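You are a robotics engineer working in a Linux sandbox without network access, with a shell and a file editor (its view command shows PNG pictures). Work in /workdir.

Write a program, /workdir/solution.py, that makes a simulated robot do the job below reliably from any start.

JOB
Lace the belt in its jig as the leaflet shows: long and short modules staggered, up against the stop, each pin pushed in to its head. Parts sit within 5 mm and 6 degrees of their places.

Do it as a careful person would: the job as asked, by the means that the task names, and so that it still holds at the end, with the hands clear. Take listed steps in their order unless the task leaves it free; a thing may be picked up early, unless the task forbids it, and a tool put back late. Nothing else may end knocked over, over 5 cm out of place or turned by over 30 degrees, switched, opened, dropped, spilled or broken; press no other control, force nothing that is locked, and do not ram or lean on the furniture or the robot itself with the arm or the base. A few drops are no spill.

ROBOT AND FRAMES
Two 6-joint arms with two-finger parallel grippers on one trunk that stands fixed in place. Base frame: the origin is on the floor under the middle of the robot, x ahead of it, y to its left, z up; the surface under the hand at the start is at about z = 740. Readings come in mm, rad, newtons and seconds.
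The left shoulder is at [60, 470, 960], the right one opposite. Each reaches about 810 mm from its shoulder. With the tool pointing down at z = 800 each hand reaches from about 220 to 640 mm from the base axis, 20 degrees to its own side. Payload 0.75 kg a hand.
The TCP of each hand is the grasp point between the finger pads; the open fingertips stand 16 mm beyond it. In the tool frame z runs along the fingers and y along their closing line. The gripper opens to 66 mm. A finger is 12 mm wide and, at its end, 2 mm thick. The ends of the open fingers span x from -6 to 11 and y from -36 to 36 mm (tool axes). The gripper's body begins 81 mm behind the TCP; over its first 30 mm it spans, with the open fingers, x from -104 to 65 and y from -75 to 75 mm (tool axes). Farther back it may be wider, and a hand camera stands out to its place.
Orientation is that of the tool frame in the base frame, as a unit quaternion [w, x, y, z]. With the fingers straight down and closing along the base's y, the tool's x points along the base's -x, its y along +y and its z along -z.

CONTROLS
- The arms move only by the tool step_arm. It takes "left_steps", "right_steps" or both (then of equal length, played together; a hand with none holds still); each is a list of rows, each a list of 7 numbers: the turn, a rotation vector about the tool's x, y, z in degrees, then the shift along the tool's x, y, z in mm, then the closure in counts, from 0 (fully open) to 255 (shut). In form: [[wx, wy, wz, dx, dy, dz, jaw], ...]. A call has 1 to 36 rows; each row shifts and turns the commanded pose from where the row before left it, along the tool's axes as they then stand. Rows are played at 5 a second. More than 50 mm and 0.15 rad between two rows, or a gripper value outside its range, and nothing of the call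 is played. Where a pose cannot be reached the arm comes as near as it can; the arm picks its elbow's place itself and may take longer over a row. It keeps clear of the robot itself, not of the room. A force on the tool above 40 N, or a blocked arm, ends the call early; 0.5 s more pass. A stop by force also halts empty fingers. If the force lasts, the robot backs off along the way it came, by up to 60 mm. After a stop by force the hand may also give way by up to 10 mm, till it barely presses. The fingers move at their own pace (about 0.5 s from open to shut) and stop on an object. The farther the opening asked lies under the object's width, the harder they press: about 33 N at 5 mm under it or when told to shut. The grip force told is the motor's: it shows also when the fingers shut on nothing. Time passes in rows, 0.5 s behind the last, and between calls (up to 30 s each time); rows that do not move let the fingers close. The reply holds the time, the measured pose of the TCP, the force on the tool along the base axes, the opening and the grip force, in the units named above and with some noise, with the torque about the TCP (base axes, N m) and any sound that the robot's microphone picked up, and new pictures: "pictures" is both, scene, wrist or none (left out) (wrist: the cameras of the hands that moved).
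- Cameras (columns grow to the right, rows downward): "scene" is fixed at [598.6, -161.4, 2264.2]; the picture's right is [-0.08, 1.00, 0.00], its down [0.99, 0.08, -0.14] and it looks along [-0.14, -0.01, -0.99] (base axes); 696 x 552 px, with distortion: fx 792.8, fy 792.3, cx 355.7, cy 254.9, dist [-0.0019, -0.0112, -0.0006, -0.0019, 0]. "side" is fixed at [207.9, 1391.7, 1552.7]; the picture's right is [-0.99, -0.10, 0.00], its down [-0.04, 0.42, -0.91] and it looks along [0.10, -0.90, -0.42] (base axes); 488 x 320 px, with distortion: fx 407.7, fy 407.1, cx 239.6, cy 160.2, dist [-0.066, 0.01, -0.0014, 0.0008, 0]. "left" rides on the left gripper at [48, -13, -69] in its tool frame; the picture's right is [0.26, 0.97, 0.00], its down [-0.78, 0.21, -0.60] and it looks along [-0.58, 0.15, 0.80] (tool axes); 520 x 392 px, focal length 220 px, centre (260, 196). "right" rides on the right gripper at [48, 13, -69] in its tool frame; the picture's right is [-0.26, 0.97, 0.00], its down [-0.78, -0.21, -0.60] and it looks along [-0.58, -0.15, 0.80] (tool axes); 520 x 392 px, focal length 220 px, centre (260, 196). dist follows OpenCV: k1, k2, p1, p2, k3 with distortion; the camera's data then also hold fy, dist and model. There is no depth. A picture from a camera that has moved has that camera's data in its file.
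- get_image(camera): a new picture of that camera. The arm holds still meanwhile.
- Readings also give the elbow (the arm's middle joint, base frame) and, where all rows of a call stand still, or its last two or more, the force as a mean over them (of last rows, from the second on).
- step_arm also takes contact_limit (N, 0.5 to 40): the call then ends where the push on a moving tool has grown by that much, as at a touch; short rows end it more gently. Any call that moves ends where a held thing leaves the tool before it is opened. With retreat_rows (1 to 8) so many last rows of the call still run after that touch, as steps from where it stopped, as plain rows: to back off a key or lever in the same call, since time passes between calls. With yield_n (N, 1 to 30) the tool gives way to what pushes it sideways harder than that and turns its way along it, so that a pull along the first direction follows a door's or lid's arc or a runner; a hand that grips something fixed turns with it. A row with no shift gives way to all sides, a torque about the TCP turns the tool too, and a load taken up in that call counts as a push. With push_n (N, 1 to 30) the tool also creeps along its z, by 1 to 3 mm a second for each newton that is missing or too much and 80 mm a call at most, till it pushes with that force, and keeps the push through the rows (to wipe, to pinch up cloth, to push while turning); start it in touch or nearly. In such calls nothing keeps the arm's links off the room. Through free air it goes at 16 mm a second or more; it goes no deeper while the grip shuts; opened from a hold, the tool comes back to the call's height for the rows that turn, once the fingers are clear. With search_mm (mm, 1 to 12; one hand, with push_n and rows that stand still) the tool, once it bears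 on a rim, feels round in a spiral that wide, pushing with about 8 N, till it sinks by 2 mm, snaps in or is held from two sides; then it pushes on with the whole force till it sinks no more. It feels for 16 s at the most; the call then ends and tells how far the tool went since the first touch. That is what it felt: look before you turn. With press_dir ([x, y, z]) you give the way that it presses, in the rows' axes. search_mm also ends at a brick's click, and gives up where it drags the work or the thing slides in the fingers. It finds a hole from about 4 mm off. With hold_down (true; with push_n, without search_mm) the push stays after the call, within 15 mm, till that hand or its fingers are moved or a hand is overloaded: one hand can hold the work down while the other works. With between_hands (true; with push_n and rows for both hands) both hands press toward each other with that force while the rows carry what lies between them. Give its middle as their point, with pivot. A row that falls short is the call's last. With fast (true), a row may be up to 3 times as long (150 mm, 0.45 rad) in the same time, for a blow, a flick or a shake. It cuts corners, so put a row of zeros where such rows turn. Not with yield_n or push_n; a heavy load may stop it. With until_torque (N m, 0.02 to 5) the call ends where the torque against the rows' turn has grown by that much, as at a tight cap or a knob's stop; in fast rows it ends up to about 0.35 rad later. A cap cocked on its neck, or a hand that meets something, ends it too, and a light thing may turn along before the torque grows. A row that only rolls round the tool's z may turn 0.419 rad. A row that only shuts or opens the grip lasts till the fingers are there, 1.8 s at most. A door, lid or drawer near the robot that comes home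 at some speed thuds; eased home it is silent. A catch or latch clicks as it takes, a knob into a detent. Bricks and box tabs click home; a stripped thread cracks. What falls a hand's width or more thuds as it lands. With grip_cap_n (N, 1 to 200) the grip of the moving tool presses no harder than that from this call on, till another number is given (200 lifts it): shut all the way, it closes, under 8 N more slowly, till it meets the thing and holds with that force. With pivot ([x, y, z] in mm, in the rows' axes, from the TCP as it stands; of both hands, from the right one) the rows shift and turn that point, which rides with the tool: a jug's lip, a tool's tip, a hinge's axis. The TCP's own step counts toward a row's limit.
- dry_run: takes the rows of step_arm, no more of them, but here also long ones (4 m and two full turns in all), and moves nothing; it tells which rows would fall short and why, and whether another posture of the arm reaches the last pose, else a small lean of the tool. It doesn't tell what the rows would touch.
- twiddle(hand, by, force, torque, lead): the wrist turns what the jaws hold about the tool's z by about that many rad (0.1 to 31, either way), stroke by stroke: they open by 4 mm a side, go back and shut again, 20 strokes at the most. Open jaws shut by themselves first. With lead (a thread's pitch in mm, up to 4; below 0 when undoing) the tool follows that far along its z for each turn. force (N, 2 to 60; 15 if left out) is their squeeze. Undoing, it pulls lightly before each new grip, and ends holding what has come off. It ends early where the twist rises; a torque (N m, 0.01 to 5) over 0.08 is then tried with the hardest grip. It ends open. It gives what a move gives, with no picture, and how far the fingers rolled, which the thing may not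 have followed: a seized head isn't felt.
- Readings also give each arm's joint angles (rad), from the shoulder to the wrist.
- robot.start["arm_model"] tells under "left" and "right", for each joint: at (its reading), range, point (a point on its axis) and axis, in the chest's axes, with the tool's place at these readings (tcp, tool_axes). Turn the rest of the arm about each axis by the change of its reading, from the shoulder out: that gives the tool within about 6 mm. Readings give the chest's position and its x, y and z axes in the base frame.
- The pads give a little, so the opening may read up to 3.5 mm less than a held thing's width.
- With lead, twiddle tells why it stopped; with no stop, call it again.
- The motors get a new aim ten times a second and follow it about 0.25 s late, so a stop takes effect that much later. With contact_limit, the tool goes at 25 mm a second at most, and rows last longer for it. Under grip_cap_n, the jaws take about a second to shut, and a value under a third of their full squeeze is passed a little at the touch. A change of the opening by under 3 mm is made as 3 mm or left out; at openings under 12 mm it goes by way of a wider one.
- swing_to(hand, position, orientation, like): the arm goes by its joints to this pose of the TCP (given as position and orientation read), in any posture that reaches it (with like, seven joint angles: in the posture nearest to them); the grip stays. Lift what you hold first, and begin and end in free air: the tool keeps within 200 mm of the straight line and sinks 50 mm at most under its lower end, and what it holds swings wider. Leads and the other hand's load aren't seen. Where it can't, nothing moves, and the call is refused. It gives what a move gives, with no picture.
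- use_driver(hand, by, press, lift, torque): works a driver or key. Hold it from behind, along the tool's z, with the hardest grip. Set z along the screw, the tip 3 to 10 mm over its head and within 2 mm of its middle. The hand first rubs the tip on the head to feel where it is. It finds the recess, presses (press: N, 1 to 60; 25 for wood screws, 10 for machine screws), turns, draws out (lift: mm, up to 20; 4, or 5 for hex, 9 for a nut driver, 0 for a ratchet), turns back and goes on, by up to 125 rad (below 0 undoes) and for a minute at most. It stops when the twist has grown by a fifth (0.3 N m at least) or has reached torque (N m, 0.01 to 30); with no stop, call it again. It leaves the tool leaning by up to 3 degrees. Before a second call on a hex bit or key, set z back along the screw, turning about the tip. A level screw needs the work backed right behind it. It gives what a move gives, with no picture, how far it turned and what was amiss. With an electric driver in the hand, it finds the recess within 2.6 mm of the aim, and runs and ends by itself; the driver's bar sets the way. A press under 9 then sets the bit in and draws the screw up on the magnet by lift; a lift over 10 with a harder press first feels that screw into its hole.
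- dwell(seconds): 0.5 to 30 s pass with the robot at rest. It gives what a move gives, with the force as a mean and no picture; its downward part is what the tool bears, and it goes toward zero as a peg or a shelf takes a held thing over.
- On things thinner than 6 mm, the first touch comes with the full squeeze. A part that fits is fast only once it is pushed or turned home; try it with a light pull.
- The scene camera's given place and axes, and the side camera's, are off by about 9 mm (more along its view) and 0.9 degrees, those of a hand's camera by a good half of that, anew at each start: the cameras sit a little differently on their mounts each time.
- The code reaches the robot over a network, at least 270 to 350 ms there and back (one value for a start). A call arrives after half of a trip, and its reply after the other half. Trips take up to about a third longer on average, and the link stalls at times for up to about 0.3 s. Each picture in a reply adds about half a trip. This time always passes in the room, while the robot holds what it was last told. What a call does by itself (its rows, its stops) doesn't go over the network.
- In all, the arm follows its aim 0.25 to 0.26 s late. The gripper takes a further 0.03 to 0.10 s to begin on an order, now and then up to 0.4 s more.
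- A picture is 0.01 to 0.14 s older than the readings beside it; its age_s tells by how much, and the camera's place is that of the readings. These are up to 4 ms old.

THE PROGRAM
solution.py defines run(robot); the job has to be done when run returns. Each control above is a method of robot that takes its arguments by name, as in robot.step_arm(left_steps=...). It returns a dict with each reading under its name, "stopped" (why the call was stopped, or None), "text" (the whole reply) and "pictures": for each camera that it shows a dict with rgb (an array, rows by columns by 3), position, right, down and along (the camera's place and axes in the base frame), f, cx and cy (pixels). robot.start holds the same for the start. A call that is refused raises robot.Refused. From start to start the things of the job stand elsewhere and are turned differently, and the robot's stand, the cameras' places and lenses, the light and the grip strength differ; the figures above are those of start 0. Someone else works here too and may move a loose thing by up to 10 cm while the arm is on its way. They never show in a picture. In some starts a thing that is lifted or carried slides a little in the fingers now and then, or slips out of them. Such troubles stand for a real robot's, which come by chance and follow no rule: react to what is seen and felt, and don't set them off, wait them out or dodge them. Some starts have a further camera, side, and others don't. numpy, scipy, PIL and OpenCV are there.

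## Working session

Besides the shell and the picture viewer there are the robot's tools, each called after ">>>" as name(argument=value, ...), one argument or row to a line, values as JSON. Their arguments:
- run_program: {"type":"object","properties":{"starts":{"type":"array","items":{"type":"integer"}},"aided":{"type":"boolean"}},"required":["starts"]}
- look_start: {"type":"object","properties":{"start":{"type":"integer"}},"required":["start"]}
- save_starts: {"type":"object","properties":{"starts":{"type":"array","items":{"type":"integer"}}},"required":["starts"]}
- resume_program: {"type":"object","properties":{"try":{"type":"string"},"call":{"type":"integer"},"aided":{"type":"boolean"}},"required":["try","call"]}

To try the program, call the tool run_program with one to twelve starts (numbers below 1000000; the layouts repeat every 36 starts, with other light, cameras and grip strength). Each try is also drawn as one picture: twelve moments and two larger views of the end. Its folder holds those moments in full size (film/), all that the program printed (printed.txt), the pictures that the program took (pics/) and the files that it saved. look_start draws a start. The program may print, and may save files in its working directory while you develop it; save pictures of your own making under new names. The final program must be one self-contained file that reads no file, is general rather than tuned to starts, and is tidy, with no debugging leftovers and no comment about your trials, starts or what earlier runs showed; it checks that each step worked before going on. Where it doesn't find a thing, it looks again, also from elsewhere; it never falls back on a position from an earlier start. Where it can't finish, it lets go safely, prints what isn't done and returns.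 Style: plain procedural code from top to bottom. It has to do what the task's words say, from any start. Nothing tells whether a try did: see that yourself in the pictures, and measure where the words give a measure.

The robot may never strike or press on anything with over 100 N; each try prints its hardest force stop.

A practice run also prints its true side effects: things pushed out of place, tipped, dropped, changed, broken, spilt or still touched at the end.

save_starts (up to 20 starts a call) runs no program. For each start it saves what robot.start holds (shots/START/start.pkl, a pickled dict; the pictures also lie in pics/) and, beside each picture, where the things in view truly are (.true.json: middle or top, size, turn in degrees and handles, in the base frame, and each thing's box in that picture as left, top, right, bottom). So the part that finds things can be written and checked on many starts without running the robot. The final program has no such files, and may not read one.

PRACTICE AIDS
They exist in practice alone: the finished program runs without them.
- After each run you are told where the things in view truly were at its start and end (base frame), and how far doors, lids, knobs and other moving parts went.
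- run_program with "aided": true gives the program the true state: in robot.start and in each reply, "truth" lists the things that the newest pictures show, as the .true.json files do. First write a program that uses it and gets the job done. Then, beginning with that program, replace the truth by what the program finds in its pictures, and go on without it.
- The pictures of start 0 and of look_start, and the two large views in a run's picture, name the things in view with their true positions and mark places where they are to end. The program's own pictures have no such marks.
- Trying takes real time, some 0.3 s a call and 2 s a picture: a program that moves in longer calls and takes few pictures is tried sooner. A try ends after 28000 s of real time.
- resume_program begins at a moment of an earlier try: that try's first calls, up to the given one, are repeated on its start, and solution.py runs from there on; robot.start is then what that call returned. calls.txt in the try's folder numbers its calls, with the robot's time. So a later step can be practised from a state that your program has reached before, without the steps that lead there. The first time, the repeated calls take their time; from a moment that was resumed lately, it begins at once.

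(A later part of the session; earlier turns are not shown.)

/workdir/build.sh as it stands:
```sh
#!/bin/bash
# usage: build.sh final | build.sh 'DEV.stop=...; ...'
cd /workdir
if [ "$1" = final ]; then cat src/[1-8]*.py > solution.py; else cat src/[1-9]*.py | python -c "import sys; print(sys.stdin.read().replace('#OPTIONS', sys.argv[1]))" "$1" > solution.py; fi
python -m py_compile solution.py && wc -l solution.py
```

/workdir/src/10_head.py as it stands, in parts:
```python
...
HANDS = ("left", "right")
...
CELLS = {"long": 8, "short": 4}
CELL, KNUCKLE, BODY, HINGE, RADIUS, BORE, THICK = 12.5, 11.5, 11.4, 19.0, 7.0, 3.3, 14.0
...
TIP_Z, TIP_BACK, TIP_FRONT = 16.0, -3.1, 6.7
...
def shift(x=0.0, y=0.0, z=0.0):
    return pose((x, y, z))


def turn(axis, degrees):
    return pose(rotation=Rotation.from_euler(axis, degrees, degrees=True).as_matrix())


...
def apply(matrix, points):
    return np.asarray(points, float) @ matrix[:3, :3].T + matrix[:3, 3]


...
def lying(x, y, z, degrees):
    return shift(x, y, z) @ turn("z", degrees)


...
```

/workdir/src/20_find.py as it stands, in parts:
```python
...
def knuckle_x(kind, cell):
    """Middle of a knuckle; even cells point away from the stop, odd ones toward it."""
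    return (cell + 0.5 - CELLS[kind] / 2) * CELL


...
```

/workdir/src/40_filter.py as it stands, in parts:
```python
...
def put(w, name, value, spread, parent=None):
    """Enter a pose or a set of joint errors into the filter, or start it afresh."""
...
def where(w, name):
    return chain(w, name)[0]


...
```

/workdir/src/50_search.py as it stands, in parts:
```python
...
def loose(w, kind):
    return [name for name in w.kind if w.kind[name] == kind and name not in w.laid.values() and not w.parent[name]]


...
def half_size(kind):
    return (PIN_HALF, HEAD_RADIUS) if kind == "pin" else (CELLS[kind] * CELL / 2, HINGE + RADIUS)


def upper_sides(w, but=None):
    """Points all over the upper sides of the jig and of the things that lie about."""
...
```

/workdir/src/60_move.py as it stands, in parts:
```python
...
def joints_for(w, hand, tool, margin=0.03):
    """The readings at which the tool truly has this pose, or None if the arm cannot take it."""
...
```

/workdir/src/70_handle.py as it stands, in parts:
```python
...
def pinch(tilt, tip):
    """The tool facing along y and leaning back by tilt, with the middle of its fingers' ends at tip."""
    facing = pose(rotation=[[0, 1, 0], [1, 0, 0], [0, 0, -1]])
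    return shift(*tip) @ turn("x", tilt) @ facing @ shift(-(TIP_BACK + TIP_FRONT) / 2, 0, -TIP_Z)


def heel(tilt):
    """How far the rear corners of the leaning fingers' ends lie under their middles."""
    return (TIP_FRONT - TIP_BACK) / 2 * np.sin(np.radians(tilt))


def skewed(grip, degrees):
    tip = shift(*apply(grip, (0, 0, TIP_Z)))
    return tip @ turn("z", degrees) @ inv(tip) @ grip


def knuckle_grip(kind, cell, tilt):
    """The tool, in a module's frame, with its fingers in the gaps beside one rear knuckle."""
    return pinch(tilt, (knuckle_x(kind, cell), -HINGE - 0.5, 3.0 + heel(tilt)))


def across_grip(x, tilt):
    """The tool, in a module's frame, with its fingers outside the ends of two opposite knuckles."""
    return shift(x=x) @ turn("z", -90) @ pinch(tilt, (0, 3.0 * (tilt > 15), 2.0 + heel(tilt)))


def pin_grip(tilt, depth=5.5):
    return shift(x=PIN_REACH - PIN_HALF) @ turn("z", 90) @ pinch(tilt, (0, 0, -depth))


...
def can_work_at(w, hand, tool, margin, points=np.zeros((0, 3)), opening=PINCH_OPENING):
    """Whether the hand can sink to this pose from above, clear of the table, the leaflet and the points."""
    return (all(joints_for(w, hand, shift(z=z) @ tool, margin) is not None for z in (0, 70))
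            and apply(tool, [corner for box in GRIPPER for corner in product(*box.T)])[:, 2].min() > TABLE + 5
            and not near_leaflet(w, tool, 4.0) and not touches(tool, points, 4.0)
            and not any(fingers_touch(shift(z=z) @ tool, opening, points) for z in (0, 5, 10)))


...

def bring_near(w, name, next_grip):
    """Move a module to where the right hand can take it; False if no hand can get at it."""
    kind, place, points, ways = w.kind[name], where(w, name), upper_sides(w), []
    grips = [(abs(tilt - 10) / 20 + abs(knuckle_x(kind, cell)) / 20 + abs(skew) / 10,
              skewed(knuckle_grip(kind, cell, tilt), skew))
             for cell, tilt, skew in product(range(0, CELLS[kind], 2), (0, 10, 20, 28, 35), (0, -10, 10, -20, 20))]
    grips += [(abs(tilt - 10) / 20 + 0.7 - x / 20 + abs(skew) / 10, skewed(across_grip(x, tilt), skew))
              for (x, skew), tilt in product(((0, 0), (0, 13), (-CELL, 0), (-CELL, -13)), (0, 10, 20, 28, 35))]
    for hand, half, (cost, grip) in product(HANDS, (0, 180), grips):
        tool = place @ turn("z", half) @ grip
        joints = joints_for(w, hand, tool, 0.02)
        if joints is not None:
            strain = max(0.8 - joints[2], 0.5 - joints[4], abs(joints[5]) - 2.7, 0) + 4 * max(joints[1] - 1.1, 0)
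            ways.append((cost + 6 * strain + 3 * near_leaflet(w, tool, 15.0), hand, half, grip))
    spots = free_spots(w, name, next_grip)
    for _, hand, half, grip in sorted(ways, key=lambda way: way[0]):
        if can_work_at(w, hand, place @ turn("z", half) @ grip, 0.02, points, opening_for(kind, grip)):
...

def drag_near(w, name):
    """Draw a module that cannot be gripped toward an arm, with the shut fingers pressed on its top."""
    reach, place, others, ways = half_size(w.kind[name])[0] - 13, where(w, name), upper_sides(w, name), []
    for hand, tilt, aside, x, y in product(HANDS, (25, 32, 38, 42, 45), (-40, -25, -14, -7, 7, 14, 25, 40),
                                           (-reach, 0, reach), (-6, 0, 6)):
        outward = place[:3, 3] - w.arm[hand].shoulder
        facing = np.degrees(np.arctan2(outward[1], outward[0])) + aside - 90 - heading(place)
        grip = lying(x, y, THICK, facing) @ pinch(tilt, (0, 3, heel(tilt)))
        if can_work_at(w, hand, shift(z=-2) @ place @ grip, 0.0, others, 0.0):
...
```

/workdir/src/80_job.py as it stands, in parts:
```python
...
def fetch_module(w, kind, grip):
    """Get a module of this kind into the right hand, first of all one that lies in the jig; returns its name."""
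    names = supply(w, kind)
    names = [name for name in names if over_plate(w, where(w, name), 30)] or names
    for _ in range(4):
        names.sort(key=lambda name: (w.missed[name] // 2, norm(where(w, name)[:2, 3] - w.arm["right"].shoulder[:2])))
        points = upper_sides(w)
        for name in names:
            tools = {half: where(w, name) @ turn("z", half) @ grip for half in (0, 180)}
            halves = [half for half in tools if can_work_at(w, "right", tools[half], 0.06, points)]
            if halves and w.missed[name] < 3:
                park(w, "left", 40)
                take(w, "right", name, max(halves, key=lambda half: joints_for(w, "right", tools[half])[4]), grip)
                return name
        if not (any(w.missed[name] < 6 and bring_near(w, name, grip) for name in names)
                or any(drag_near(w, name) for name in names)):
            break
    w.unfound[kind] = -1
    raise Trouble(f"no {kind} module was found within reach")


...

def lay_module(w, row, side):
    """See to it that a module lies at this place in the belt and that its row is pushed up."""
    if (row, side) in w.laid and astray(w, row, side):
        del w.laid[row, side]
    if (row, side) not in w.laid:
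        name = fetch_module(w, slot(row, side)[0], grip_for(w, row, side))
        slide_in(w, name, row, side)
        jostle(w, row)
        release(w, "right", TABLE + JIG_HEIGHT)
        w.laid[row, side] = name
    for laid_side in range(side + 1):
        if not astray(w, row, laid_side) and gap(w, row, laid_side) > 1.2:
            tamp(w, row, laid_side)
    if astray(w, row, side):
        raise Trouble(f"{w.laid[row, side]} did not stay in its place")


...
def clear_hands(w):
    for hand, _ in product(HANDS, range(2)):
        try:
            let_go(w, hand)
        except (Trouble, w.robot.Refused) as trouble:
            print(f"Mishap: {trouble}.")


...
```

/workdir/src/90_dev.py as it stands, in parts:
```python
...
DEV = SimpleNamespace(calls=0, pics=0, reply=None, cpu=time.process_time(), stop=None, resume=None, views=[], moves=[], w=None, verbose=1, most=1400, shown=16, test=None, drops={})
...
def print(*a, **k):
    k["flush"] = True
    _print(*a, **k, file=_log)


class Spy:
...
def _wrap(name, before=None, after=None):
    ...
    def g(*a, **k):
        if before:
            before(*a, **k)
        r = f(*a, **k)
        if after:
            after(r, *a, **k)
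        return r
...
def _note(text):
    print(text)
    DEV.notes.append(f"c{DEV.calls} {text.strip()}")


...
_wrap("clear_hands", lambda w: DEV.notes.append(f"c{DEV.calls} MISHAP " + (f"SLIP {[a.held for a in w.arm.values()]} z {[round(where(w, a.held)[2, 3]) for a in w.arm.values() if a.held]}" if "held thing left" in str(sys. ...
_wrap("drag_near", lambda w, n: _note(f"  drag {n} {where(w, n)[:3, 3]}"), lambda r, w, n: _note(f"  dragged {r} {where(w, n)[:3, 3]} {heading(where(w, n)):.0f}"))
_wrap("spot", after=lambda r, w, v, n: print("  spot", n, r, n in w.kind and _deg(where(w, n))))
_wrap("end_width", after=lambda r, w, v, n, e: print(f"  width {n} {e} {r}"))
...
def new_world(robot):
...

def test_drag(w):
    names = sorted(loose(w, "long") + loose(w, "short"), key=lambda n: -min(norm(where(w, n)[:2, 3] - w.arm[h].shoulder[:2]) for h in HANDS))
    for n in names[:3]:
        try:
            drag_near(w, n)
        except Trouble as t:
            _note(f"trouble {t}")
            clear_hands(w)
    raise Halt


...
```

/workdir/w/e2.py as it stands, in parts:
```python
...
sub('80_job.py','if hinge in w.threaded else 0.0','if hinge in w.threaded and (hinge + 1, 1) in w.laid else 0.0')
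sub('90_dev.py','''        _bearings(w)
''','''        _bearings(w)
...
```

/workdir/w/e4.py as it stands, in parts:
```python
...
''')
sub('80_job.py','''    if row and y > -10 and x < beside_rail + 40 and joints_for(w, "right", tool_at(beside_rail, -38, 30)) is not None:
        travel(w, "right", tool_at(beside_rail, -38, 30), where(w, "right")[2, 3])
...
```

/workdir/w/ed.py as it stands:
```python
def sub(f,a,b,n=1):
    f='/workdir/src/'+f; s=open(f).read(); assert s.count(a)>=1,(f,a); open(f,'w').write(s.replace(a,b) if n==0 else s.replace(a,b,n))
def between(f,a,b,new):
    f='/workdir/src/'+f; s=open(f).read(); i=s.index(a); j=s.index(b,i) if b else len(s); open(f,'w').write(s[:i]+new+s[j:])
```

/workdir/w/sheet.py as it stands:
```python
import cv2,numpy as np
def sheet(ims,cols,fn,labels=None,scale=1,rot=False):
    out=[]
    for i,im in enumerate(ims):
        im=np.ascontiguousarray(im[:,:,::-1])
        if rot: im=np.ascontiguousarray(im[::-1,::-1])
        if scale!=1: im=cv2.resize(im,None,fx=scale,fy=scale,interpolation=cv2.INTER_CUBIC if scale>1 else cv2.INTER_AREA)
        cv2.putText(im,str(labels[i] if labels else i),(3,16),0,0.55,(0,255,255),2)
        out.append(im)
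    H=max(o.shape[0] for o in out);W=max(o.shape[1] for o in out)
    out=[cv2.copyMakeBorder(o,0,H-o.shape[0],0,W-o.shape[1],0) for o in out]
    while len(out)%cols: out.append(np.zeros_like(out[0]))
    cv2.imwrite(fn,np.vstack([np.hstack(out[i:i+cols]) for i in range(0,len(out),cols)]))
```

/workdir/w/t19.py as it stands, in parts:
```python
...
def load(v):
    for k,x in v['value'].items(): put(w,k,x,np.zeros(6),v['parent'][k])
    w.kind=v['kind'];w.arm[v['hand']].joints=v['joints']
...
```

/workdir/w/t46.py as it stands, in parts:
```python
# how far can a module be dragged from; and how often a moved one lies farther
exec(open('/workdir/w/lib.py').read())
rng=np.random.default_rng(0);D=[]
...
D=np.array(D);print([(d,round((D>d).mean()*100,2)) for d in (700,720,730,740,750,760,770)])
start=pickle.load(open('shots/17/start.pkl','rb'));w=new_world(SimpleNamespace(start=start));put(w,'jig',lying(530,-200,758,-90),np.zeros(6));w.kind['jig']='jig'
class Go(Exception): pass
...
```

```bash
cd /workdir && cat w/lib.py; ./build.sh 'DEV.shown=10' && cat > w/t47.py <<'EOF'
exec(open('/workdir/w/lib.py').read())
start=pickle.load(open('shots/17/start.pkl','rb'));w=new_world(SimpleNamespace(start=start));put(w,'jig',lying(530,-200,758,-90),np.zeros(6));w.kind['jig']='jig'
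print(w.arm['right'].limits.T)
for tilt in (28,35,38,40,42,44):
  for z in (3,6):
    for margin in (0.02,0.0):
        best=None
        for r in range(680,780,1):
            tool=lying(60,-470,740,30-90)@pinch(tilt,(0,r,z+heel(tilt)))
            if can_work_at(w,'right',tool,margin): best=r,joints_for(w,'right',tool,margin)
        print(tilt,z,margin,best and (best[0],best[1].round(2).tolist()))
EOF
python w/t47.py; tail -30 runs/034_start17/log.txt | cut -c1-200
```

```text
import sys,pickle,json,glob,time; sys.path.insert(0,'/workdir/w')
for _f in sorted(glob.glob('/workdir/src/[1-8]*.py')): exec(compile(open(_f).read(),_f,'exec'))
from sheet import sheet
np.set_printoptions(precision=2, suppress=True, linewidth=190)
def overlay(w,view,sc=2,names=None):
    im=view.picture['rgb'].copy()
    cs=cv2.findContours(view.hidden.astype(np.uint8),cv2.RETR_LIST,cv2.CHAIN_APPROX_NONE)[0];cv2.drawContours(im,cs,-1,(255,255,0),1)
    im=cv2.resize(im,None,fx=sc,fy=sc,interpolation=cv2.INTER_CUBIC)
    for n in names or view.quality:
        if n not in w.kind and 'fingers' not in n: continue
        M=relative(w,view.camera,n)[0];E=visible_edges(w,view,n,M)
        for u in project(view.picture,apply(M,E[:,:3])):
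            cv2.circle(im,(int((u[0]+.5)*sc*16-8),int((u[1]+.5)*sc*16-8)),16,(255,0,0) if n in view.seen else (255,0,255),-1,cv2.LINE_AA,4)
    return im
1964 solution.py
[[-3.05 -1.82  0.03 -3.05 -1.83 -3.05]
 [ 3.05  1.22  3.11  3.05  2.2   3.05]]
28 3 0.02 None
28 3 0.0 None
28 6 0.02 None
28 6 0.0 None
35 3 0.02 None
35 3 0.0 None
35 6 0.02 None
35 6 0.0 None
38 3 0.02 None
38 3 0.0 None
38 6 0.02 None
38 6 0.0 None
40 3 0.02 None
40 3 0.0 None
40 6 0.02 None
40 6 0.0 None
42 3 0.02 None
42 3 0.0 None
42 6 0.02 None
42 6 0.0 None
44 3 0.02 None
44 3 0.0 None
44 6 0.02 None
44 6 0.0 None
  search ['short'] missing [0] {'short 1': [705.0, -95.0]}
  drag short 1 [704.6 -94.8 740. ]
  look 143 c591 r locate/approach short 1 at [707.3 -93.2 740. ] -158.8 slope 0.0 o=20.2 | s1=100
  look 144 c593 r locate/approach short 1 at [707.8 -92.9 740. ] -158.8 slope -0.0 o=20.2 | s1=100
Mishap: the right arm cannot reach a pose on its way.
== lay (4, 1) call 596 t=1500.8 cpu=34
  drag short 1 [707.8 -92.9 740. ]
  dragged False [707.8 -92.9 740. ] -159
Mishap: no short module was found within reach.
== lay (4, 1) call 596 t=1500.8 cpu=37
  search ['short'] missing [0] {'short 1': [704.0, -95.0]}
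  drag short 1 [704.3 -94.9 740. ]
  look 145 c606 r locate/approach short 1 at [707.  -93.2 740. ] -159.0 slope -0.0 o=20.2 | s1=100
  look 146 c608 r locate/approach short 1 at [707.4 -93.1 740. ] -158.8 slope -0.0 o=20.2 | s1=100
Mishap: the right arm cannot reach a pose on its way.
== lay (4, 1) call 611 t=1560.9 cpu=42
  drag short 1 [707.4 -93.1 740. ]
  dragged False [707.4 -93.1 740. ] -159
Mishap: no short module was found within reach.
== lay (4, 1) call 611 t=1560.9 cpu=45
  search ['short'] missing [0] {'short 1': [704.0, -95.0]}
  drag short 1 [704.1 -95.1 740. ]
  look 147 c621 r locate/approach short 1 at [707.2 -93.2 740. ] -158.9 slope -0.0 o=20.2 | s1=100
  look 148 c623 r locate/approach short 1 at [707.5 -92.9 740. ] -158.8 slope -0.0 o=20.2 | s1=98
Mishap: the right arm cannot reach a pose on its way.
== lay (4, 1) call 626 t=1621.9 cpu=51
  drag short 1 [707.5 -92.9 740. ]
  dragged False [707.5 -92.9 740. ] -159
Mishap: no short module was found within reach.
Not done: row 5 right module, pin 4, check of pin 1, check of pin 2, check of pin 3, check of pin 4, check at the stop.
```

```bash
cd /workdir && grep -n "leaflet" src/40_filter.py; sed -i "s/^print(w.arm/w.leaflet=np.zeros((0,3));print(w.arm/" w/t47.py; python w/t47.py
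```

```text
134:                        threaded=set(), laced=set(), unfound={}, missed=Counter(), leaflet=np.zeros((0, 3)),
[[-3.05 -1.82  0.03 -3.05 -1.83 -3.05]
 [ 3.05  1.22  3.11  3.05  2.2   3.05]]
28 3 0.02 None
28 3 0.0 None
28 6 0.02 None
28 6 0.0 None
35 3 0.02 None
35 3 0.0 None
35 6 0.02 None
35 6 0.0 None
38 3 0.02 None
38 3 0.0 None
38 6 0.02 None
38 6 0.0 None
40 3 0.02 None
40 3 0.0 None
40 6 0.02 None
40 6 0.0 None
42 3 0.02 None
42 3 0.0 None
42 6 0.02 None
42 6 0.0 None
44 3 0.02 None
44 3 0.0 None
44 6 0.02 None
44 6 0.0 None
```

```bash
cd /workdir && cat src/40_filter.py src/30_edges.py
```

```text
# ---------------------------------------------------------------- the arms' geometry

def new_arm(start, hand):
    model = start["arm_model"][hand]
    axes, points = np.array(model["axis"])[JOINTS], np.array(model["point"])[JOINTS]
    base = shift(*start["chest position"])
    return SimpleNamespace(
        base=base, shoulder=apply(base, points[1]), points=points, axes=axes / norm(axes, axis=1, keepdims=True),
        at=np.array(model["at"])[JOINTS], limits=np.array(model["range"])[JOINTS],
        tool=pose(model["tcp"], Rotation.from_matrix(np.array(model["tool_axes"]).T).as_matrix()),
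        joints=np.array(model["at"])[JOINTS], command=None, jaw=0.0, opening=FULL_OPENING, held=None,
        drift=np.zeros(6), drift_variance=SCATTER ** 2)


def forward(arm, joints):
    """The tool's pose at these joint angles, and the twist of each joint."""
    frame, axes, points = arm.base, [], []
    for axis, point, angle in zip(arm.axes, arm.points, joints - arm.at):
        axes.append(frame[:3, :3] @ axis)
        points.append(apply(frame, point))
        spin = cv2.Rodrigues(axis * angle)[0]
        frame = frame @ pose(point - spin @ point, spin)
    return frame @ arm.tool, np.hstack([np.cross(points, axes), axes]).T


def refine(arm, joints, target):
    for _ in range(3):
        frame, twists = forward(arm, joints)
        joints = joints + np.linalg.lstsq(adjoint(inv(frame)) @ twists, to_twist(inv(frame) @ target), rcond=None)[0]
    return joints


def inverse(arm, target):
    """Joint angles for a tool pose with the elbow up and the wrist bent down, or None out of reach."""
    wrist = target[:3, 3] - HAND_LENGTH * target[:3, 2] - arm.shoulder
    if not 150 < norm(wrist) < ARM_LENGTH - 4:
        return None
    bend = 2 * np.arccos(norm(wrist) / ARM_LENGTH)
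    joints = np.array([arm.axes[0, 2] * np.arctan2(wrist[1], wrist[0]),
                       np.arccos(wrist[2] / norm(wrist)) - bend / 2 - ELBOW_OFFSET, bend + ELBOW_OFFSET, 0, 1, 0])
    for joint, column in ((3, 2), (4, 2), (5, 0)):
        frame, twists = forward(arm, joints)
        axis, now, goal = twists[3:, joint], frame[:3, column], target[:3, column]
        joints[joint] += np.arctan2(axis @ np.cross(now, goal), now @ goal - (axis @ now) * (axis @ goal))
    return refine(arm, joints, target)


# ---------------------------------------------------------------- the filter

def put(w, name, value, spread, parent=None):
    """Enter a pose or a set of joint errors into the filter, or start it afresh."""
    index = w.index.setdefault(name, slice(6 * len(w.index), 6 * len(w.index) + 6))
    w.cov = np.pad(w.cov, (0, 6 * len(w.index) - len(w.cov)))
    w.value[name], w.parent[name] = value, parent
    w.cov[index, :] = w.cov[:, index] = 0
    w.cov[index, index] = np.diag(np.square(spread))


def loosen(w, name, spread, about=np.eye(4)):
    """Allow for a thing having been moved; about is a frame given in the thing's own."""
    root = adjoint(about) * spread
    w.cov[w.index[name], w.index[name]] += root @ root.T


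def joint_errors(w, hand):
    return w.value[hand + " zero"] + w.value[hand + " bend"]


def chain(w, name):
    """Pose of a hand, camera or thing in the base frame, and its twist for each number in the filter."""
    jac = np.zeros((6, len(w.cov)))
    if name in HANDS:
        frame, twists = forward(w.arm[name], w.arm[name].joints + joint_errors(w, name))
        jac[:, w.index[name + " zero"]] = jac[:, w.index[name + " bend"]] = twists
        return frame, jac
    frame, jac = chain(w, w.parent[name]) if w.parent[name] else (np.eye(4), jac)
    frame = frame @ w.value[name]
    jac[:, w.index[name]] += adjoint(frame)
    return frame, jac


def where(w, name):
    return chain(w, name)[0]


def relative(w, camera, name):
    """Pose of a thing in a camera's frame, and its twist for each number in the filter."""
    (eye, eye_jac), (frame, jac) = chain(w, camera), chain(w, name)
    return inv(eye) @ frame, adjoint(inv(frame)) @ (jac - eye_jac)


def update(w, camera, name, seen, noise):
    """Iterated Kalman step for one thing as one camera sees it."""
    before, change, carry = dict(w.value), np.zeros(len(w.cov)), np.eye(len(w.cov))
    for _ in range(3):
        place, jac = relative(w, camera, name)
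        jac = jac @ carry
        miss = to_twist(inv(seen.place) @ place) - jac @ change
        gain = w.cov @ jac.T @ inv(np.eye(6) + seen.information @ (jac @ w.cov @ jac.T + noise))
        change = gain @ (seen.pull - seen.information @ miss)
        for key, value in before.items():
            index = w.index[key]
            if value.ndim == 1:
                w.value[key] = value + change[index]
            else:
                step = from_twist(change[index])
                w.value[key], carry[index, index] = value @ step, adjoint(inv(step))
    cov = carry @ (w.cov - gain @ seen.information @ jac @ w.cov) @ carry.T
    w.cov = (cov + cov.T) / 2


def take_readings(w, reply):
    """Note joints and openings; the errors that change with posture fade as the joints move."""
    for hand, arm in w.arm.items():
        joints = np.array(reply[hand + "_joint angles"])[JOINTS]
        rotation = Rotation.from_quat(np.roll(reply[hand + "_orientation"], -1))
        read = pose(reply[hand + "_position"], rotation.as_matrix())
        frame, twists = forward(arm, joints)
        scale = np.array([0.01, 0.01, 0.01, 1, 1, 1])
        jac = np.vstack([scale[:, None] * (adjoint(inv(frame)) @ twists), np.eye(6)])
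        joints = joints + np.linalg.lstsq(jac, np.r_[scale * to_twist(inv(frame) @ read), np.zeros(6)], rcond=None)[0]
        moved, index = np.abs(joints - arm.joints), w.index[hand + " bend"]
        keep = np.exp(-norm(moved * (1, 1, 1, 0.5, 0.5, 0.25)) / 0.7)
        w.value[hand + " bend"] = w.value[hand + " bend"] * keep
        w.cov[index, :] *= keep
        w.cov[:, index] *= keep
        w.cov[index, index] += np.diag((1 - keep ** 2) * np.square(BEND_SPREAD) + np.minimum(moved / 3, 0.0005) ** 2)
        arm.joints, arm.opening = joints, reply[hand + "_opening"]


def new_world(robot):
    start = robot.start
    w = SimpleNamespace(robot=robot, value={}, parent={}, index={}, cov=np.zeros((0, 0)), kind={}, laid={},
                        threaded=set(), laced=set(), unfound={}, missed=Counter(), leaflet=np.zeros((0, 3)),
                        arm={hand: new_arm(start, hand) for hand in HANDS})
    put(w, "scene camera", stated_camera(start["pictures"]["scene"]), amounts(10, 10, 15, 1, 1, 1))
    for hand in HANDS:
        put(w, hand + " zero", np.zeros(6), np.radians([1.5, 1.5, 1.5, 2.2, 2.2, 2.2]))
        put(w, hand + " bend", np.zeros(6), BEND_SPREAD)
        put(w, hand + " fingers", np.eye(4), np.zeros(6), hand)
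    take_readings(w, start)
    for hand in HANDS:
        mount = inv(where(w, hand)) @ stated_camera(start["pictures"][hand])
        put(w, hand + " camera", mount, amounts(4, 4, 5, 0.6, 0.6, 0.6), hand)
    return w


# ---------------------------------------------------------------- looking

def visible_edges(w, view, name, place):
    eye, kind = inv(place)[:3, 3], w.kind.get(name)
    if kind is None:
        samples = finger_edges(w.arm[w.parent[name]].opening)
    else:
        samples = module_edges(kind, eye) if kind in CELLS else jig_edges(eye) if kind == "jig" else pin_edges(eye)
    points = apply(place, samples[:, :3])
    x, y = project(view.picture, points).T
    rows, columns = view.hidden.shape
    inside = (points[:, 2] > 25) & (x > 3) & (x < columns - 4) & (y > 3) & (y < rows - 4)
    if kind is None:
        return samples[inside]
    at = y[inside].astype(int), x[inside].astype(int)
    head = (samples[inside, 0] == PIN_HALF) & view.near_blue[at]
    inside[inside] = head | ~view.hidden[at]
    frame = where(w, name)
    for other in w.kind:
        if inside.any() and other != name and w.kind[other] in CELLS:
            into = inv(where(w, other)) @ frame
            inside[inside] = ~covered(w.kind[other], apply(into, samples[inside, :3]), apply(into, eye))
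    return samples[inside]


def sighting_noise(middle, eye):
    """Covariance of the error that all edges of one thing in one picture share."""
    ray = eye - middle
    far = max(norm(ray) / 100, 0.8)
    along = pose(middle, Rotation.align_vectors([ray], [(0, 0, 1)])[0].as_matrix())
    slant = np.hypot(0.2 * far, 0.06 * far ** 2)
    root = adjoint(along) * amounts(0.08 * far, 0.08 * far, 0.18 * far ** 2, slant, slant, 0.05 * far)
    return root @ root.T


def refit(w, view, name, mean, root, place, radius):
    """Fit the edges that a thing shows at this place, starting from there; None if it shows too few."""
    samples = visible_edges(w, view, name, place)
    if len(samples) < 24:
        return None
    return fit_edges(view, samples, mean, root, np.linalg.solve(root, to_twist(inv(mean) @ place)), radius)


def best_fit(fits):
    return max(filter(None, fits), key=lambda fit: fit.quality - 0.002 * fit.surprise ** 2, default=None)


def measure(w, view, name, widest=7.0):
    """Fit one thing's edges and feed the filter, unless its place is more than widest mm in doubt."""
    mean, jac = relative(w, view.camera, name)
    samples = visible_edges(w, view, name, mean)
    if len(samples) < 24:
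        return False
    noise = sighting_noise(samples[:, :3].mean(0), inv(mean)[:3, 3])
    variances, directions = np.linalg.eigh(jac @ w.cov @ jac.T + noise)
    root = directions * np.sqrt(np.maximum(variances, 0))
    pixels, normals, motion = linearise(view.picture, mean, samples)
    spread = np.percentile(norm(motion @ root, axis=(1, 2)), 70)
    doubt = spread * np.median(apply(mean, samples[:, :3])[:, 2]) / view.picture["f"]
    lost = name == "jig" and doubt > 8
    if doubt > widest:
        return False
    if spread < 1.6:
        best = fit_edges(view, samples, mean, root, np.zeros(6), 2.0 + 2 * spread)
    else:
        radius = min(3.0 + spread / 2, 14.0)
        starts = likely_starts(view, samples, pixels, normals, motion @ root, spread)
        best = best_fit([fit_edges(view, samples, mean, root, start, radius) for start in starts])
        if lost:
            places = [best.place @ shift(*way) for far in range(-96, 97, 16) for way in ((far, 0), (0, far))]
            best = best_fit([refit(w, view, name, mean, root, place, radius) for place in places])
        best = best and refit(w, view, name, mean, root, best.place, 3.0)
        if not best:
            return False
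    view.quality[name] = best.quality
    if best.quality < (SURE_FIT if lost else GOOD_FIT) or best.surprise > 7:
        return False
    update(w, view.camera, name, best, noise)
    view.seen.add(name)
    return True


def follow(w, view, name, widest, shifts, about=np.eye(4)):
    """Measure a thing that may have shifted by any of these growing amounts; the least that fits well counts."""
    start, outcomes = (w.value, w.cov), []
    for level, spread in enumerate(shifts):
        w.value, w.cov = dict(start[0]), start[1].copy()
        loosen(w, name, spread, about)
        if measure(w, view, name, widest + 4 * norm(spread[:3]) * level):
            outcomes.append((view.quality[name] - 0.1 * level, view.quality[name], w.value, w.cov))
        if name not in view.quality or name in view.seen and view.quality[name] >= SURE_FIT:
            break
    w.value, w.cov = start
    if outcomes:
        _, view.quality[name], w.value, w.cov = max(outcomes, key=lambda outcome: outcome[0])
    return bool(outcomes)


def new_view(w, source, picture):
    image = balanced(picture["rgb"])
    hidden = np.zeros(image.shape[:2], bool)
    if source in HANDS:
        hidden = finger_mask(picture, w.value[source + " camera"], w.arm[source].opening)
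    near_blue = cv2.dilate((contrast(image, "pin") > 35).astype(np.uint8), np.ones((19, 19), np.uint8)) > 0
    return SimpleNamespace(picture=picture, camera=source + " camera", hidden=hidden, near_blue=near_blue, seen=set(),
                           quality={}, channels=np.stack([contrast(image, channel) for channel in CHANNELS]))


def snapshot(w, source):
    return new_view(w, source, w.robot.get_image(camera=source)["pictures"][source])


def measure_around(w, view, but=None):
    """Measure the things near a hand camera that have not been tried in this view, nearest first."""
    eye = where(w, view.camera)[:3, 3]
    distance = {name: norm(where(w, name)[:3, 3] - eye) for name in w.kind}
    distance["jig"] -= 150
    for name in sorted(distance, key=distance.get):
        if distance[name] < 300 and name not in view.quality and name != but:
            pushed = [amounts(2.5, 2.5, 0, 0, 0, 2.5)] if name in w.laid.values() and distance[name] < 150 else []
            follow(w, view, name, 80.0 if name == "jig" else 5.0, [np.zeros(6), *pushed])


# ---------------------------------------------------------------- edges of things

def stretch(start, end, outward, count, channel, margin=0.1):
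    """Samples of a straight edge; each row is point, direction, outward side and picture channel."""
    start, way = np.array(start, float), np.subtract(end, start)
    points = start + np.linspace(margin, 1 - margin, count)[:, None] * way
    return np.hstack([points, np.tile(np.r_[way / norm(way), outward, CHANNELS.index(channel)], (count, 1))])


def arc(centre, spokes, radius, outward, channel):
    """Samples of a circle round the x axis, like those of stretch; outward is 1, or -1 for a hole."""
    count = len(spokes)
    return np.c_[centre + radius * spokes, np.cross((1, 0, 0), spokes), outward * spokes,
                 np.full(count, CHANNELS.index(channel))]


def end_face(half, end):
    """The bore and the lower rim of a module's left (end = -1) or right (end = 1) face."""
    angles = np.radians(np.arange(0, 360, 20))
    spokes, centre = np.c_[0 * angles, end * np.sin(angles), -np.cos(angles)], (end * half, end * HINGE, RADIUS)
    return [arc(centre, spokes, BORE, -1, "module"), arc(centre, spokes[:4], RADIUS, 1, "module"),
            stretch((end * half, -end * BODY, 0), (end * half, end * HINGE, 0), (0, 0, -1), 10, "module")]


def module_edges(kind, eye):
    half, edges = (CELLS[kind] * CELL - 1) / 2, []
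    for cell in range(CELLS[kind]):
        x, side = knuckle_x(kind, cell), 1 if cell % 2 else -1
        gap = (max(-half, x - CELL + KNUCKLE / 2), min(half, x + CELL - KNUCKLE / 2))
        edges.append(stretch((gap[0], -side * BODY, THICK), (gap[1], -side * BODY, THICK), (0, -side, 0), 5, "module"))
        toward = (side * eye[1] - HINGE, eye[2] - RADIUS)
        grazing = np.arctan2(toward[1], toward[0]) - np.arccos(min(RADIUS / norm(toward), 1.0))
        rim = [(side * (HINGE + RADIUS * np.cos(a)), RADIUS + RADIUS * np.sin(a))
               for a in (np.pi / 2, max(grazing, 0.0) / 2 + np.pi / 5, grazing)]
        for flank in (-1, 1):
            at = x + flank * KNUCKLE / 2
            edges.append(stretch((at, side * BODY, THICK), (at, *rim[0]), (flank, 0, 0), 4, "module", 0.18))
            if grazing < 0.9:
                edges.append(stretch((at, *rim[0]), (at, *rim[1]), (flank, 0, 0), 2, "module", 0.2))
        if grazing > -0.3:
            outward = (0, side * np.cos(grazing), np.sin(grazing))
            edges.append(stretch((x - KNUCKLE / 2, *rim[2]), (x + KNUCKLE / 2, *rim[2]), outward, 5, "module"))
    for end in (-1, 1):
        edges.append(stretch((end * half, -BODY, THICK), (end * half, BODY, THICK), (end, 0, 0), 8, "module"))
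        if end * eye[0] - half > 0.35 * eye[2] and norm(eye) < 180:
            edges += end_face(half, end)
    return np.vstack(edges)


def jig_edges(eye):
    """The rim of the fence's top face, and the open sides of the plate as they stand out against the table."""
    inner, outer, right, near, edges = BEVEL, FENCE_WIDTH - BEVEL, JIG_WIDTH, -JIG_LENGTH, []
    rims = [((-inner, 0), (-inner, near), (1, 0), "fence"), ((-outer, outer), (-outer, near), (-1, 0), "fence"),
            ((0, inner), (right, inner), (0, -1), "fence"), ((-outer, outer), (right, outer), (0, 1), "fence"),
            ((right, 0), (right, outer), (1, 0), "fence"), ((-outer, near), (0, near), (0, -1), "fence"),
            ((right, 0), (right, near), (1, 0), "plate"), ((0, near), (right, near), (0, -1), "plate")]
    for start, end, facing, channel in rims:
        foot = channel == "plate" and np.dot(facing, eye[:2] - start) > 0
        z = FENCE_HEIGHT if channel == "fence" else -JIG_HEIGHT * foot
        count = 4 + int(norm(np.subtract(end, start)) / 5)
        edges.append(stretch((*start, z), (*end, z), (0, 0, -1) if foot else (*facing, 0), count, channel, 0.4 / count))
    return np.vstack(edges)


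def pin_edges(eye):
    away = np.hypot(eye[1], eye[2])
    toward, across = np.array([0, eye[1], eye[2]]) / away, np.array([0, -eye[2], eye[1]]) / away
    axis, edges = np.array([1.0, 0, 0]), []
    for side in (-1, 1):
        out = side * across + toward * PIN_RADIUS / away
        shoulder, neck = (PIN_CONE - PIN_HALF) * axis + PIN_RADIUS * out, (PIN_HALF - 10) * axis + PIN_RADIUS * out
        edges += [stretch(shoulder, neck, out, 40, "pin", 0.015),
                  stretch(-PIN_HALF * axis + 0.4 * PIN_RADIUS * out, shoulder, out, 6, "pin", 0.2)]
    for end, radius, span, count in ((1, HEAD_RADIUS, 1.0, 12), (-1, 0.4 * PIN_RADIUS, 0.4, 6)):
        facing, angles = 1 if end * eye[0] < PIN_HALF else -1, np.linspace(-span, span, count)
        spokes = np.outer(facing * np.cos(angles), toward) + np.outer(np.sin(angles), across)
        edges.append(arc(end * PIN_HALF * axis, spokes, radius, 1, "pin"))
        edges[-1][:, 6:9] = end * axis
    return np.vstack(edges)


def finger_edges(opening):
    edges = []
    for side in (-1, 1):
        y = side * opening / 2
        edges += [stretch((TIP_BACK, y, TIP_Z), (-17.4, y + 4 * side, -24), (-0.3, -side, 0), 24, "fingers"),
                  stretch((TIP_BACK, y, TIP_Z), (TIP_FRONT, y, TIP_Z), (0, 0, 1), 8, "fingers", 0.15),
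                  stretch((TIP_FRONT, y + 2.3 * side, TIP_Z), (11.8, y + 12.9 * side, -9), (1, 0.2 * side, 0.2), 20,
                          "fingers")]
    return np.vstack(edges)


def finger_mask(picture, mount, opening):
    """The pixels of a hand camera that its own fingers cover."""
    mask = np.zeros(picture["rgb"].shape[:2], np.uint8)
    blade = [(TIP_BACK, 0, TIP_Z), (TIP_FRONT, 0, TIP_Z), (TIP_FRONT, 2.3, TIP_Z),
             *product((-28, 22), (4, 34), (-52,))]
    root = [(14, 8, -24), (14, 32, -38), (14, 44, -50), *product((-40, 14), (4, 60), (-64, -78))]
    for side, corners in product((-1, 1), (blade, root)):
        pixels = project(picture, apply(inv(mount), np.add(corners, (0, opening / 2, 0)) * (1, side, 1)))
        cv2.fillConvexPoly(mask, cv2.convexHull(np.round(pixels).astype(np.int32)), 1)
    return cv2.dilate(mask, np.ones((9, 9), np.uint8)) > 0


def covered(kind, points, eye):
    """Which of the points a module hides from the eye; all are given in the module's frame."""
    hidden = np.zeros(len(points), bool)
    for level in (THICK, RADIUS, 2.0):
        below = (points[:, 2] < level - 1.5) & (eye[2] > level)
        share = (level - points[:, 2]) / np.maximum(eye[2] - points[:, 2], 1.0)
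        x, y = (points + share[:, None] * (eye - points))[:, :2].T
        for x0, x1, y0, y1 in outline(kind)[0]:
            hidden |= below & (x > x0 - 1) & (x < x1 + 1) & (y > min(y0, y1) - 1.5) & (y < max(y0, y1) + 1.5)
    return hidden


def linearise(picture, place, samples):
    """Pixels of edge samples, their outward normals, and how the pixels move with a twist of the thing."""
    points = apply(place, samples[:, :3])
    depth = np.maximum(points[:, 2:], 1.0)
    lens = place[None, :2, :3] - (points[:, :2] / depth)[:, :, None] * place[2, :3]
    lens *= picture["f"] / depth[:, :, None]
    along, outward = (lens @ samples[:, 3:6, None])[..., 0], (lens @ samples[:, 6:9, None])[..., 0]
    normals = along[:, ::-1] * (-1, 1) / (norm(along, axis=1, keepdims=True) + 1e-9)
    normals *= np.sign((normals * outward).sum(1, keepdims=True))
    return project(picture, points), normals, np.concatenate([lens, np.cross(samples[:, None, :3], lens)], -1)


def nearest_edges(view, samples, pixels, normals, radius):
    """How far outward of each sample the picture turns darker, and whether it does so at all."""
    steps = np.arange(-radius - 1.5, radius + 1.6, 0.5)
    line = pixels[:, None] + steps[None, :, None] * normals[:, None]
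    channel = np.broadcast_to(samples[:, 9:], line.shape[:2])
    values = map_coordinates(view.channels, [channel, line[..., 1], line[..., 0]], order=1, mode="nearest")
    fall = values[:, :-2] - values[:, 2:]
    before, middle, after, steps = fall[:, :-2], fall[:, 1:-1], fall[:, 2:], steps[2:-2]
    merit = middle * np.exp(-0.5 * (steps / (radius + 0.5)) ** 2) * (middle >= np.maximum(before, after))
    best = np.arange(len(pixels)), merit.argmax(1)
    curve = np.minimum(before[best] - 2 * middle[best] + after[best], -1e-6)
    return steps[best[1]] + 0.25 * np.clip((before[best] - after[best]) / curve, -1, 1), merit[best] > 3.5


def likely_starts(view, samples, pixels, normals, motion, spread):
    """Draws from the prior under which the edges meet the picture best."""
    draws = np.random.default_rng(0).normal(size=(int(min(60 * spread ** 1.5, 4000)), 6)) * 1.3
    score = np.zeros(len(draws))
    for channel in np.unique(samples[:, 9]).astype(int):
        use = np.flatnonzero(samples[:, 9] == channel)[::2]
        blur = np.clip(spread / 5, 1.0, 4.0)
        down, right = np.gradient(cv2.GaussianBlur(view.channels[channel], (0, 0), blur) * blur)
        at = (pixels[use] + np.einsum("nij,kj->kni", motion[use], draws)).astype(np.float32)
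        fall = -cv2.remap(right, at, None, cv2.INTER_LINEAR) * normals[use, 0]
        fall -= cv2.remap(down, at, None, cv2.INTER_LINEAR) * normals[use, 1]
        score += np.tanh(fall / 12).sum(1)
    return [np.zeros(6), *draws[np.argsort(-score)[:5]]]


def fit_edges(view, samples, mean, root, start, radius):
    """The pose near mean (prior: root times a unit normal) that lays the edges on those of the picture."""
    glow, even, sloping = GLOW.get(CHANNELS[int(samples[0, 9])], (0.0, 0.2, 0.0))
    x = samples[:, 0] - samples[:, 0].mean()
    glows, state = np.c_[even + 0 * x, sloping * x / (x.std() + 1)], np.r_[start, 0.0, 0.0]
    for radius in (radius, 0.6 * radius + 0.8, 0.3 * radius + 1.4, 2.0, 1.5):
        place = mean @ from_twist(root @ state[:6])
        pixels, normals, motion = linearise(view.picture, place, samples)
        offset, found = nearest_edges(view, samples, pixels, normals, radius)
        slopes = np.einsum("ni,nij->nj", normals, motion)
        jac = np.c_[slopes @ root, glows]
        goal = offset - glow + jac[:, :6] @ state[:6]
        for _ in range(3):
            weight = found / EDGE_NOISE ** 2 / (1 + ((goal - jac @ state) / max(0.4, radius / 4)) ** 2)
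            state = np.linalg.solve(jac.T @ (jac * weight[:, None]) + np.eye(8), jac.T @ (weight * goal))
    slopes = np.c_[slopes, glows]
    information = slopes.T @ (slopes * weight[:, None]) + np.diag([0] * 6 + [1] * 2)
    pull = slopes.T @ (weight * (offset - glow))
    tie = information[:6, 6:] @ inv(information[6:, 6:])
    return SimpleNamespace(place=place, quality=np.mean(found & (np.abs(goal - jac @ state) < 0.8)),
                           information=information[:6, :6] - tie @ information[6:, :6],
                           pull=pull[:6] - tie @ pull[6:], surprise=norm(state[:6]))
```

```bash
cd /workdir && cat > w/t47.py <<'EOF'
exec(open('/workdir/w/lib.py').read())
start=pickle.load(open('shots/17/start.pkl','rb'));w=new_world(SimpleNamespace(start=start));put(w,'jig',lying(530,-200,758,-90),np.zeros(6));w.kind['jig']='jig'
print(w.arm['right'].shoulder)
for tilt in (0,10,20,28,35,38,40,42,44):
  for z in (3,14):
    for margin in (0.02,0.0):
        best=None
        for r in range(500,780,2):
            tool=lying(60,-470,740,30-90)@pinch(tilt,(0,r,z+heel(tilt)))
            if can_work_at(w,'right',tool,margin): best=r,joints_for(w,'right',tool,margin)
        print(tilt,z,margin,best and (best[0],best[1].round(2).tolist()))
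EOF
python w/t47.py
```

```text
[  60.2 -470.   959.8]
0 3 0.02 None
0 3 0.0 None
0 14 0.02 None
0 14 0.0 None
10 3 0.02 None
10 3 0.0 None
10 14 0.02 None
10 14 0.0 None
20 3 0.02 None
20 3 0.0 None
20 14 0.02 None
20 14 0.0 None
28 3 0.02 None
28 3 0.0 None
28 14 0.02 None
28 14 0.0 None
35 3 0.02 None
35 3 0.0 None
35 14 0.02 None
35 14 0.0 None
38 3 0.02 None
38 3 0.0 None
38 14 0.02 None
38 14 0.0 None
40 3 0.02 None
40 3 0.0 None
40 14 0.02 None
40 14 0.0 None
42 3 0.02 None
42 3 0.0 None
42 14 0.02 None
42 14 0.0 None
44 3 0.02 None
44 3 0.0 None
44 14 0.02 None
44 14 0.0 None
```

```bash
cd /workdir && sed -i 's/tool=lying(60,-470,740,30-90)@pinch(tilt,(0,r,z+heel(tilt)))/tool=lying(60,-470,740,30-90)@shift(y=r)@turn("z",8)@pinch(tilt,(0,0,z+heel(tilt)))/; s/(0,10,20,28,35,38,40,42,44)/(20,28,35,38,40,42,44)/; s/(3,14)/(3,7,14)/; s/range(500,780,2)/range(640,780,1)/' w/t47.py; python w/t47.py
```

```text
[  60.2 -470.   959.8]
20 3 0.02 (668, [0.51, 1.2, 0.6, 0.06, 1.0, 2.96])
20 3 0.0 (671, [0.51, 1.22, 0.55, 0.06, 1.02, 2.96])
20 7 0.02 (669, [0.51, 1.2, 0.59, 0.06, 1.01, 2.96])
20 7 0.0 (671, [0.51, 1.21, 0.55, 0.06, 1.03, 2.96])
20 14 0.02 (671, [0.51, 1.2, 0.55, 0.06, 1.04, 2.96])
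20 14 0.0 (673, [0.51, 1.22, 0.51, 0.06, 1.06, 2.96])
28 3 0.02 (692, [0.5, 1.19, 0.64, 0.1, 0.82, 2.92])
28 3 0.0 (695, [0.5, 1.22, 0.6, 0.1, 0.84, 2.93])
28 7 0.02 (693, [0.5, 1.19, 0.63, 0.1, 0.83, 2.93])
28 7 0.0 (696, [0.5, 1.22, 0.58, 0.1, 0.86, 2.93])
28 14 0.02 (695, [0.5, 1.2, 0.6, 0.1, 0.86, 2.93])
28 14 0.0 (697, [0.5, 1.21, 0.57, 0.1, 0.88, 2.93])
35 3 0.02 (711, [0.49, 1.2, 0.68, 0.16, 0.66, 2.88])
35 3 0.0 (713, [0.49, 1.22, 0.65, 0.15, 0.68, 2.88])
35 7 0.02 (712, [0.49, 1.2, 0.67, 0.16, 0.68, 2.88])
35 7 0.0 (715, [0.49, 1.22, 0.62, 0.15, 0.7, 2.89])
35 14 0.02 (714, [0.49, 1.2, 0.64, 0.15, 0.7, 2.89])
35 14 0.0 (716, [0.49, 1.21, 0.61, 0.15, 0.71, 2.89])
38 3 0.02 (717, [0.49, 1.2, 0.71, 0.19, 0.59, 2.85])
38 3 0.0 (720, [0.49, 1.22, 0.67, 0.19, 0.61, 2.85])
38 7 0.02 (719, [0.49, 1.2, 0.69, 0.19, 0.6, 2.85])
38 7 0.0 (722, [0.49, 1.22, 0.65, 0.18, 0.63, 2.86])
38 14 0.02 (721, [0.49, 1.2, 0.67, 0.18, 0.63, 2.86])
38 14 0.0 (724, [0.49, 1.22, 0.62, 0.17, 0.65, 2.87])
40 3 0.02 (721, [0.49, 1.2, 0.73, 0.22, 0.54, 2.82])
40 3 0.0 (724, [0.49, 1.22, 0.69, 0.21, 0.56, 2.83])
40 7 0.02 (723, [0.49, 1.2, 0.71, 0.21, 0.55, 2.83])
40 7 0.0 (726, [0.49, 1.22, 0.67, 0.2, 0.57, 2.84])
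40 14 0.02 (725, [0.49, 1.2, 0.69, 0.2, 0.58, 2.84])
40 14 0.0 (728, [0.49, 1.22, 0.64, 0.2, 0.6, 2.84])
42 3 0.02 (725, [0.49, 1.2, 0.74, 0.25, 0.49, 2.79])
42 3 0.0 (728, [0.49, 1.22, 0.7, 0.24, 0.51, 2.8])
42 7 0.02 (727, [0.49, 1.2, 0.72, 0.24, 0.51, 2.8])
42 7 0.0 (730, [0.49, 1.22, 0.68, 0.23, 0.53, 2.81])
42 14 0.02 (729, [0.49, 1.2, 0.7, 0.23, 0.53, 2.81])
42 14 0.0 (732, [0.49, 1.22, 0.66, 0.22, 0.55, 2.82])
44 3 0.02 None
44 3 0.0 None
44 7 0.02 (730, [0.49, 1.2, 0.75, 0.28, 0.45, 2.76])
44 7 0.0 (733, [0.49, 1.22, 0.71, 0.27, 0.47, 2.77])
44 14 0.02 (733, [0.49, 1.2, 0.72, 0.27, 0.48, 2.78])
44 14 0.0 (736, [0.49, 1.22, 0.68, 0.26, 0.5, 2.79])
```

```bash
cd /workdir && cp -r src w/src_v20 && cat w/ed.py && cd w && python - <<'EOF'
from ed import *
f='70_handle.py'
import inspect
print(inspect.getsource(sub))
EOF
```

```text
def sub(f,a,b,n=1):
    f='/workdir/src/'+f; s=open(f).read(); assert s.count(a)>=1,(f,a); open(f,'w').write(s.replace(a,b) if n==0 else s.replace(a,b,n))
def between(f,a,b,new):
    f='/workdir/src/'+f; s=open(f).read(); i=s.index(a); j=s.index(b,i) if b else len(s); open(f,'w').write(s[:i]+new+s[j:])
def sub(f,a,b,n=1):
    f='/workdir/src/'+f; s=open(f).read(); assert s.count(a)>=1,(f,a); open(f,'w').write(s.replace(a,b) if n==0 else s.replace(a,b,n))
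```

```bash
cd /workdir/w && python - <<'EOF'
from ed import *
f='70_handle.py'
between(f,'def across_grip','def pin_grip','''def across_grip(x, y, tilt):
    """The tool, in a module's frame, facing along the hinges with its fingers to either side of the module."""
    return shift(x, y) @ turn("z", -90) @ pinch(tilt, (0, 3.0 * (tilt > 15), 2.0 + heel(tilt)))


''')
between(f,'def bring_near','    for hand, half, (cost, grip) in product(HANDS','''def grips_on(kind):
    """All ways to pinch a module, each with a measure of how awkward it is."""
    end, aside, grips = -half_size(kind)[0], (BODY - HINGE - RADIUS) / 2, []
    spans = [(0, 0, 0), (0, 0, 13), (-CELL, 0, 0), (-CELL, 0, -13), *product((end + 3, end), (aside,), (0, -12, 12))]
    for tilt in (0, 10, 20, 28, 35, 41):
        grips += [(abs(tilt - 10) / 20 + abs(knuckle_x(kind, cell)) / 20 + abs(skew) / 10,
                   skewed(knuckle_grip(kind, cell, tilt), skew))
                  for cell, skew in product(range(0, CELLS[kind], 2), (0, -10, 10, -20, 20))]
        grips += [(abs(tilt - 10) / 20 + 0.7 - x / 20 + abs(skew) / 10, skewed(across_grip(x, y, tilt), skew))
                  for x, y, skew in spans]
    return grips


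def bring_near(w, name, next_grip):
    """Move a module to where the right hand can take it; False if no hand can get at it."""
    kind, place, points, ways = w.kind[name], where(w, name), upper_sides(w), []
''')
sub(f,'product(HANDS, (0, 180), grips):','product(HANDS, (0, 180), grips_on(kind)):')
between(f,'def drag_near',None,'')
s=open('/workdir/src/'+f).read().rstrip('\n')+'\n\n\n'; open('/workdir/src/'+f,'w').write(s)
sub('80_job.py','''        if not (any(w.missed[name] < 6 and bring_near(w, name, grip) for name in names)
                or any(drag_near(w, name) for name in names)):
''','''        if not any(bring_near(w, name, grip) for name in names):
''')
f='90_dev.py'
between(f,'_wrap("drag_near"','_wrap("spot"','')
between(f,'def test_drag','def lay_module','''def test_grips(w):
    global grips_on
    every = grips_on
    grip = {k: knuckle_grip(k, 2, 10) for k in CELLS}
    names = sorted(loose(w, "long") + loose(w, "short"), key=lambda n: -min(norm(where(w, n)[:2, 3] - w.arm[h].shoulder[:2]) for h in HANDS))
    for n, pick in zip(names, DEV.picks):
        grips_on = lambda kind: [(c, g) for c, g in every(kind) if pick(kind, apply(g, (0, 0, TIP_Z)), np.degrees(np.arccos(-g[2, 2])))]
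        try:
            _note(f"  near {n} {bring_near(w, n, grip[w.kind[n]])}")
        except Trouble as t:
            _note(f"trouble {t}")
            clear_hands(w)
    raise Halt


''')
EOF
cd /workdir && cat > w/t46.py <<'EOF'
exec(open('/workdir/w/lib.py').read())
start=pickle.load(open('shots/17/start.pkl','rb'));w=new_world(SimpleNamespace(start=start));put(w,'jig',lying(530,-200,758,-90),np.zeros(6));w.kind['jig']='jig'
for kind in ('short','long'):
  row=[];G=grips_on(kind)
  for yaw in range(-90,90,15):
    best=0;t0=time.time()
    for r in range(715,800,5):
        place=lying(60+r*np.cos(.54),-470+r*np.sin(.54),740,yaw+31)
        if any(can_work_at(w,'right',place@turn('z',h)@g,0.02) for h in (0,180) for c,g in G[::-1]): best=r
        else: break
    row.append(best)
  print(kind,row,time.time()-t0)
EOF
python w/t46.py; ./build.sh 'DEV.resume="/workdir/w/s.pkl"'
```

```text
short [740, 745, 745, 735, 735, 745, 740, 740, 730, 725, 740, 745] 0.05112123489379883
long [740, 750, 760, 750, 755, 770, 765, 765, 750, 745, 755, 750] 0.07866549491882324
1939 solution.py
```

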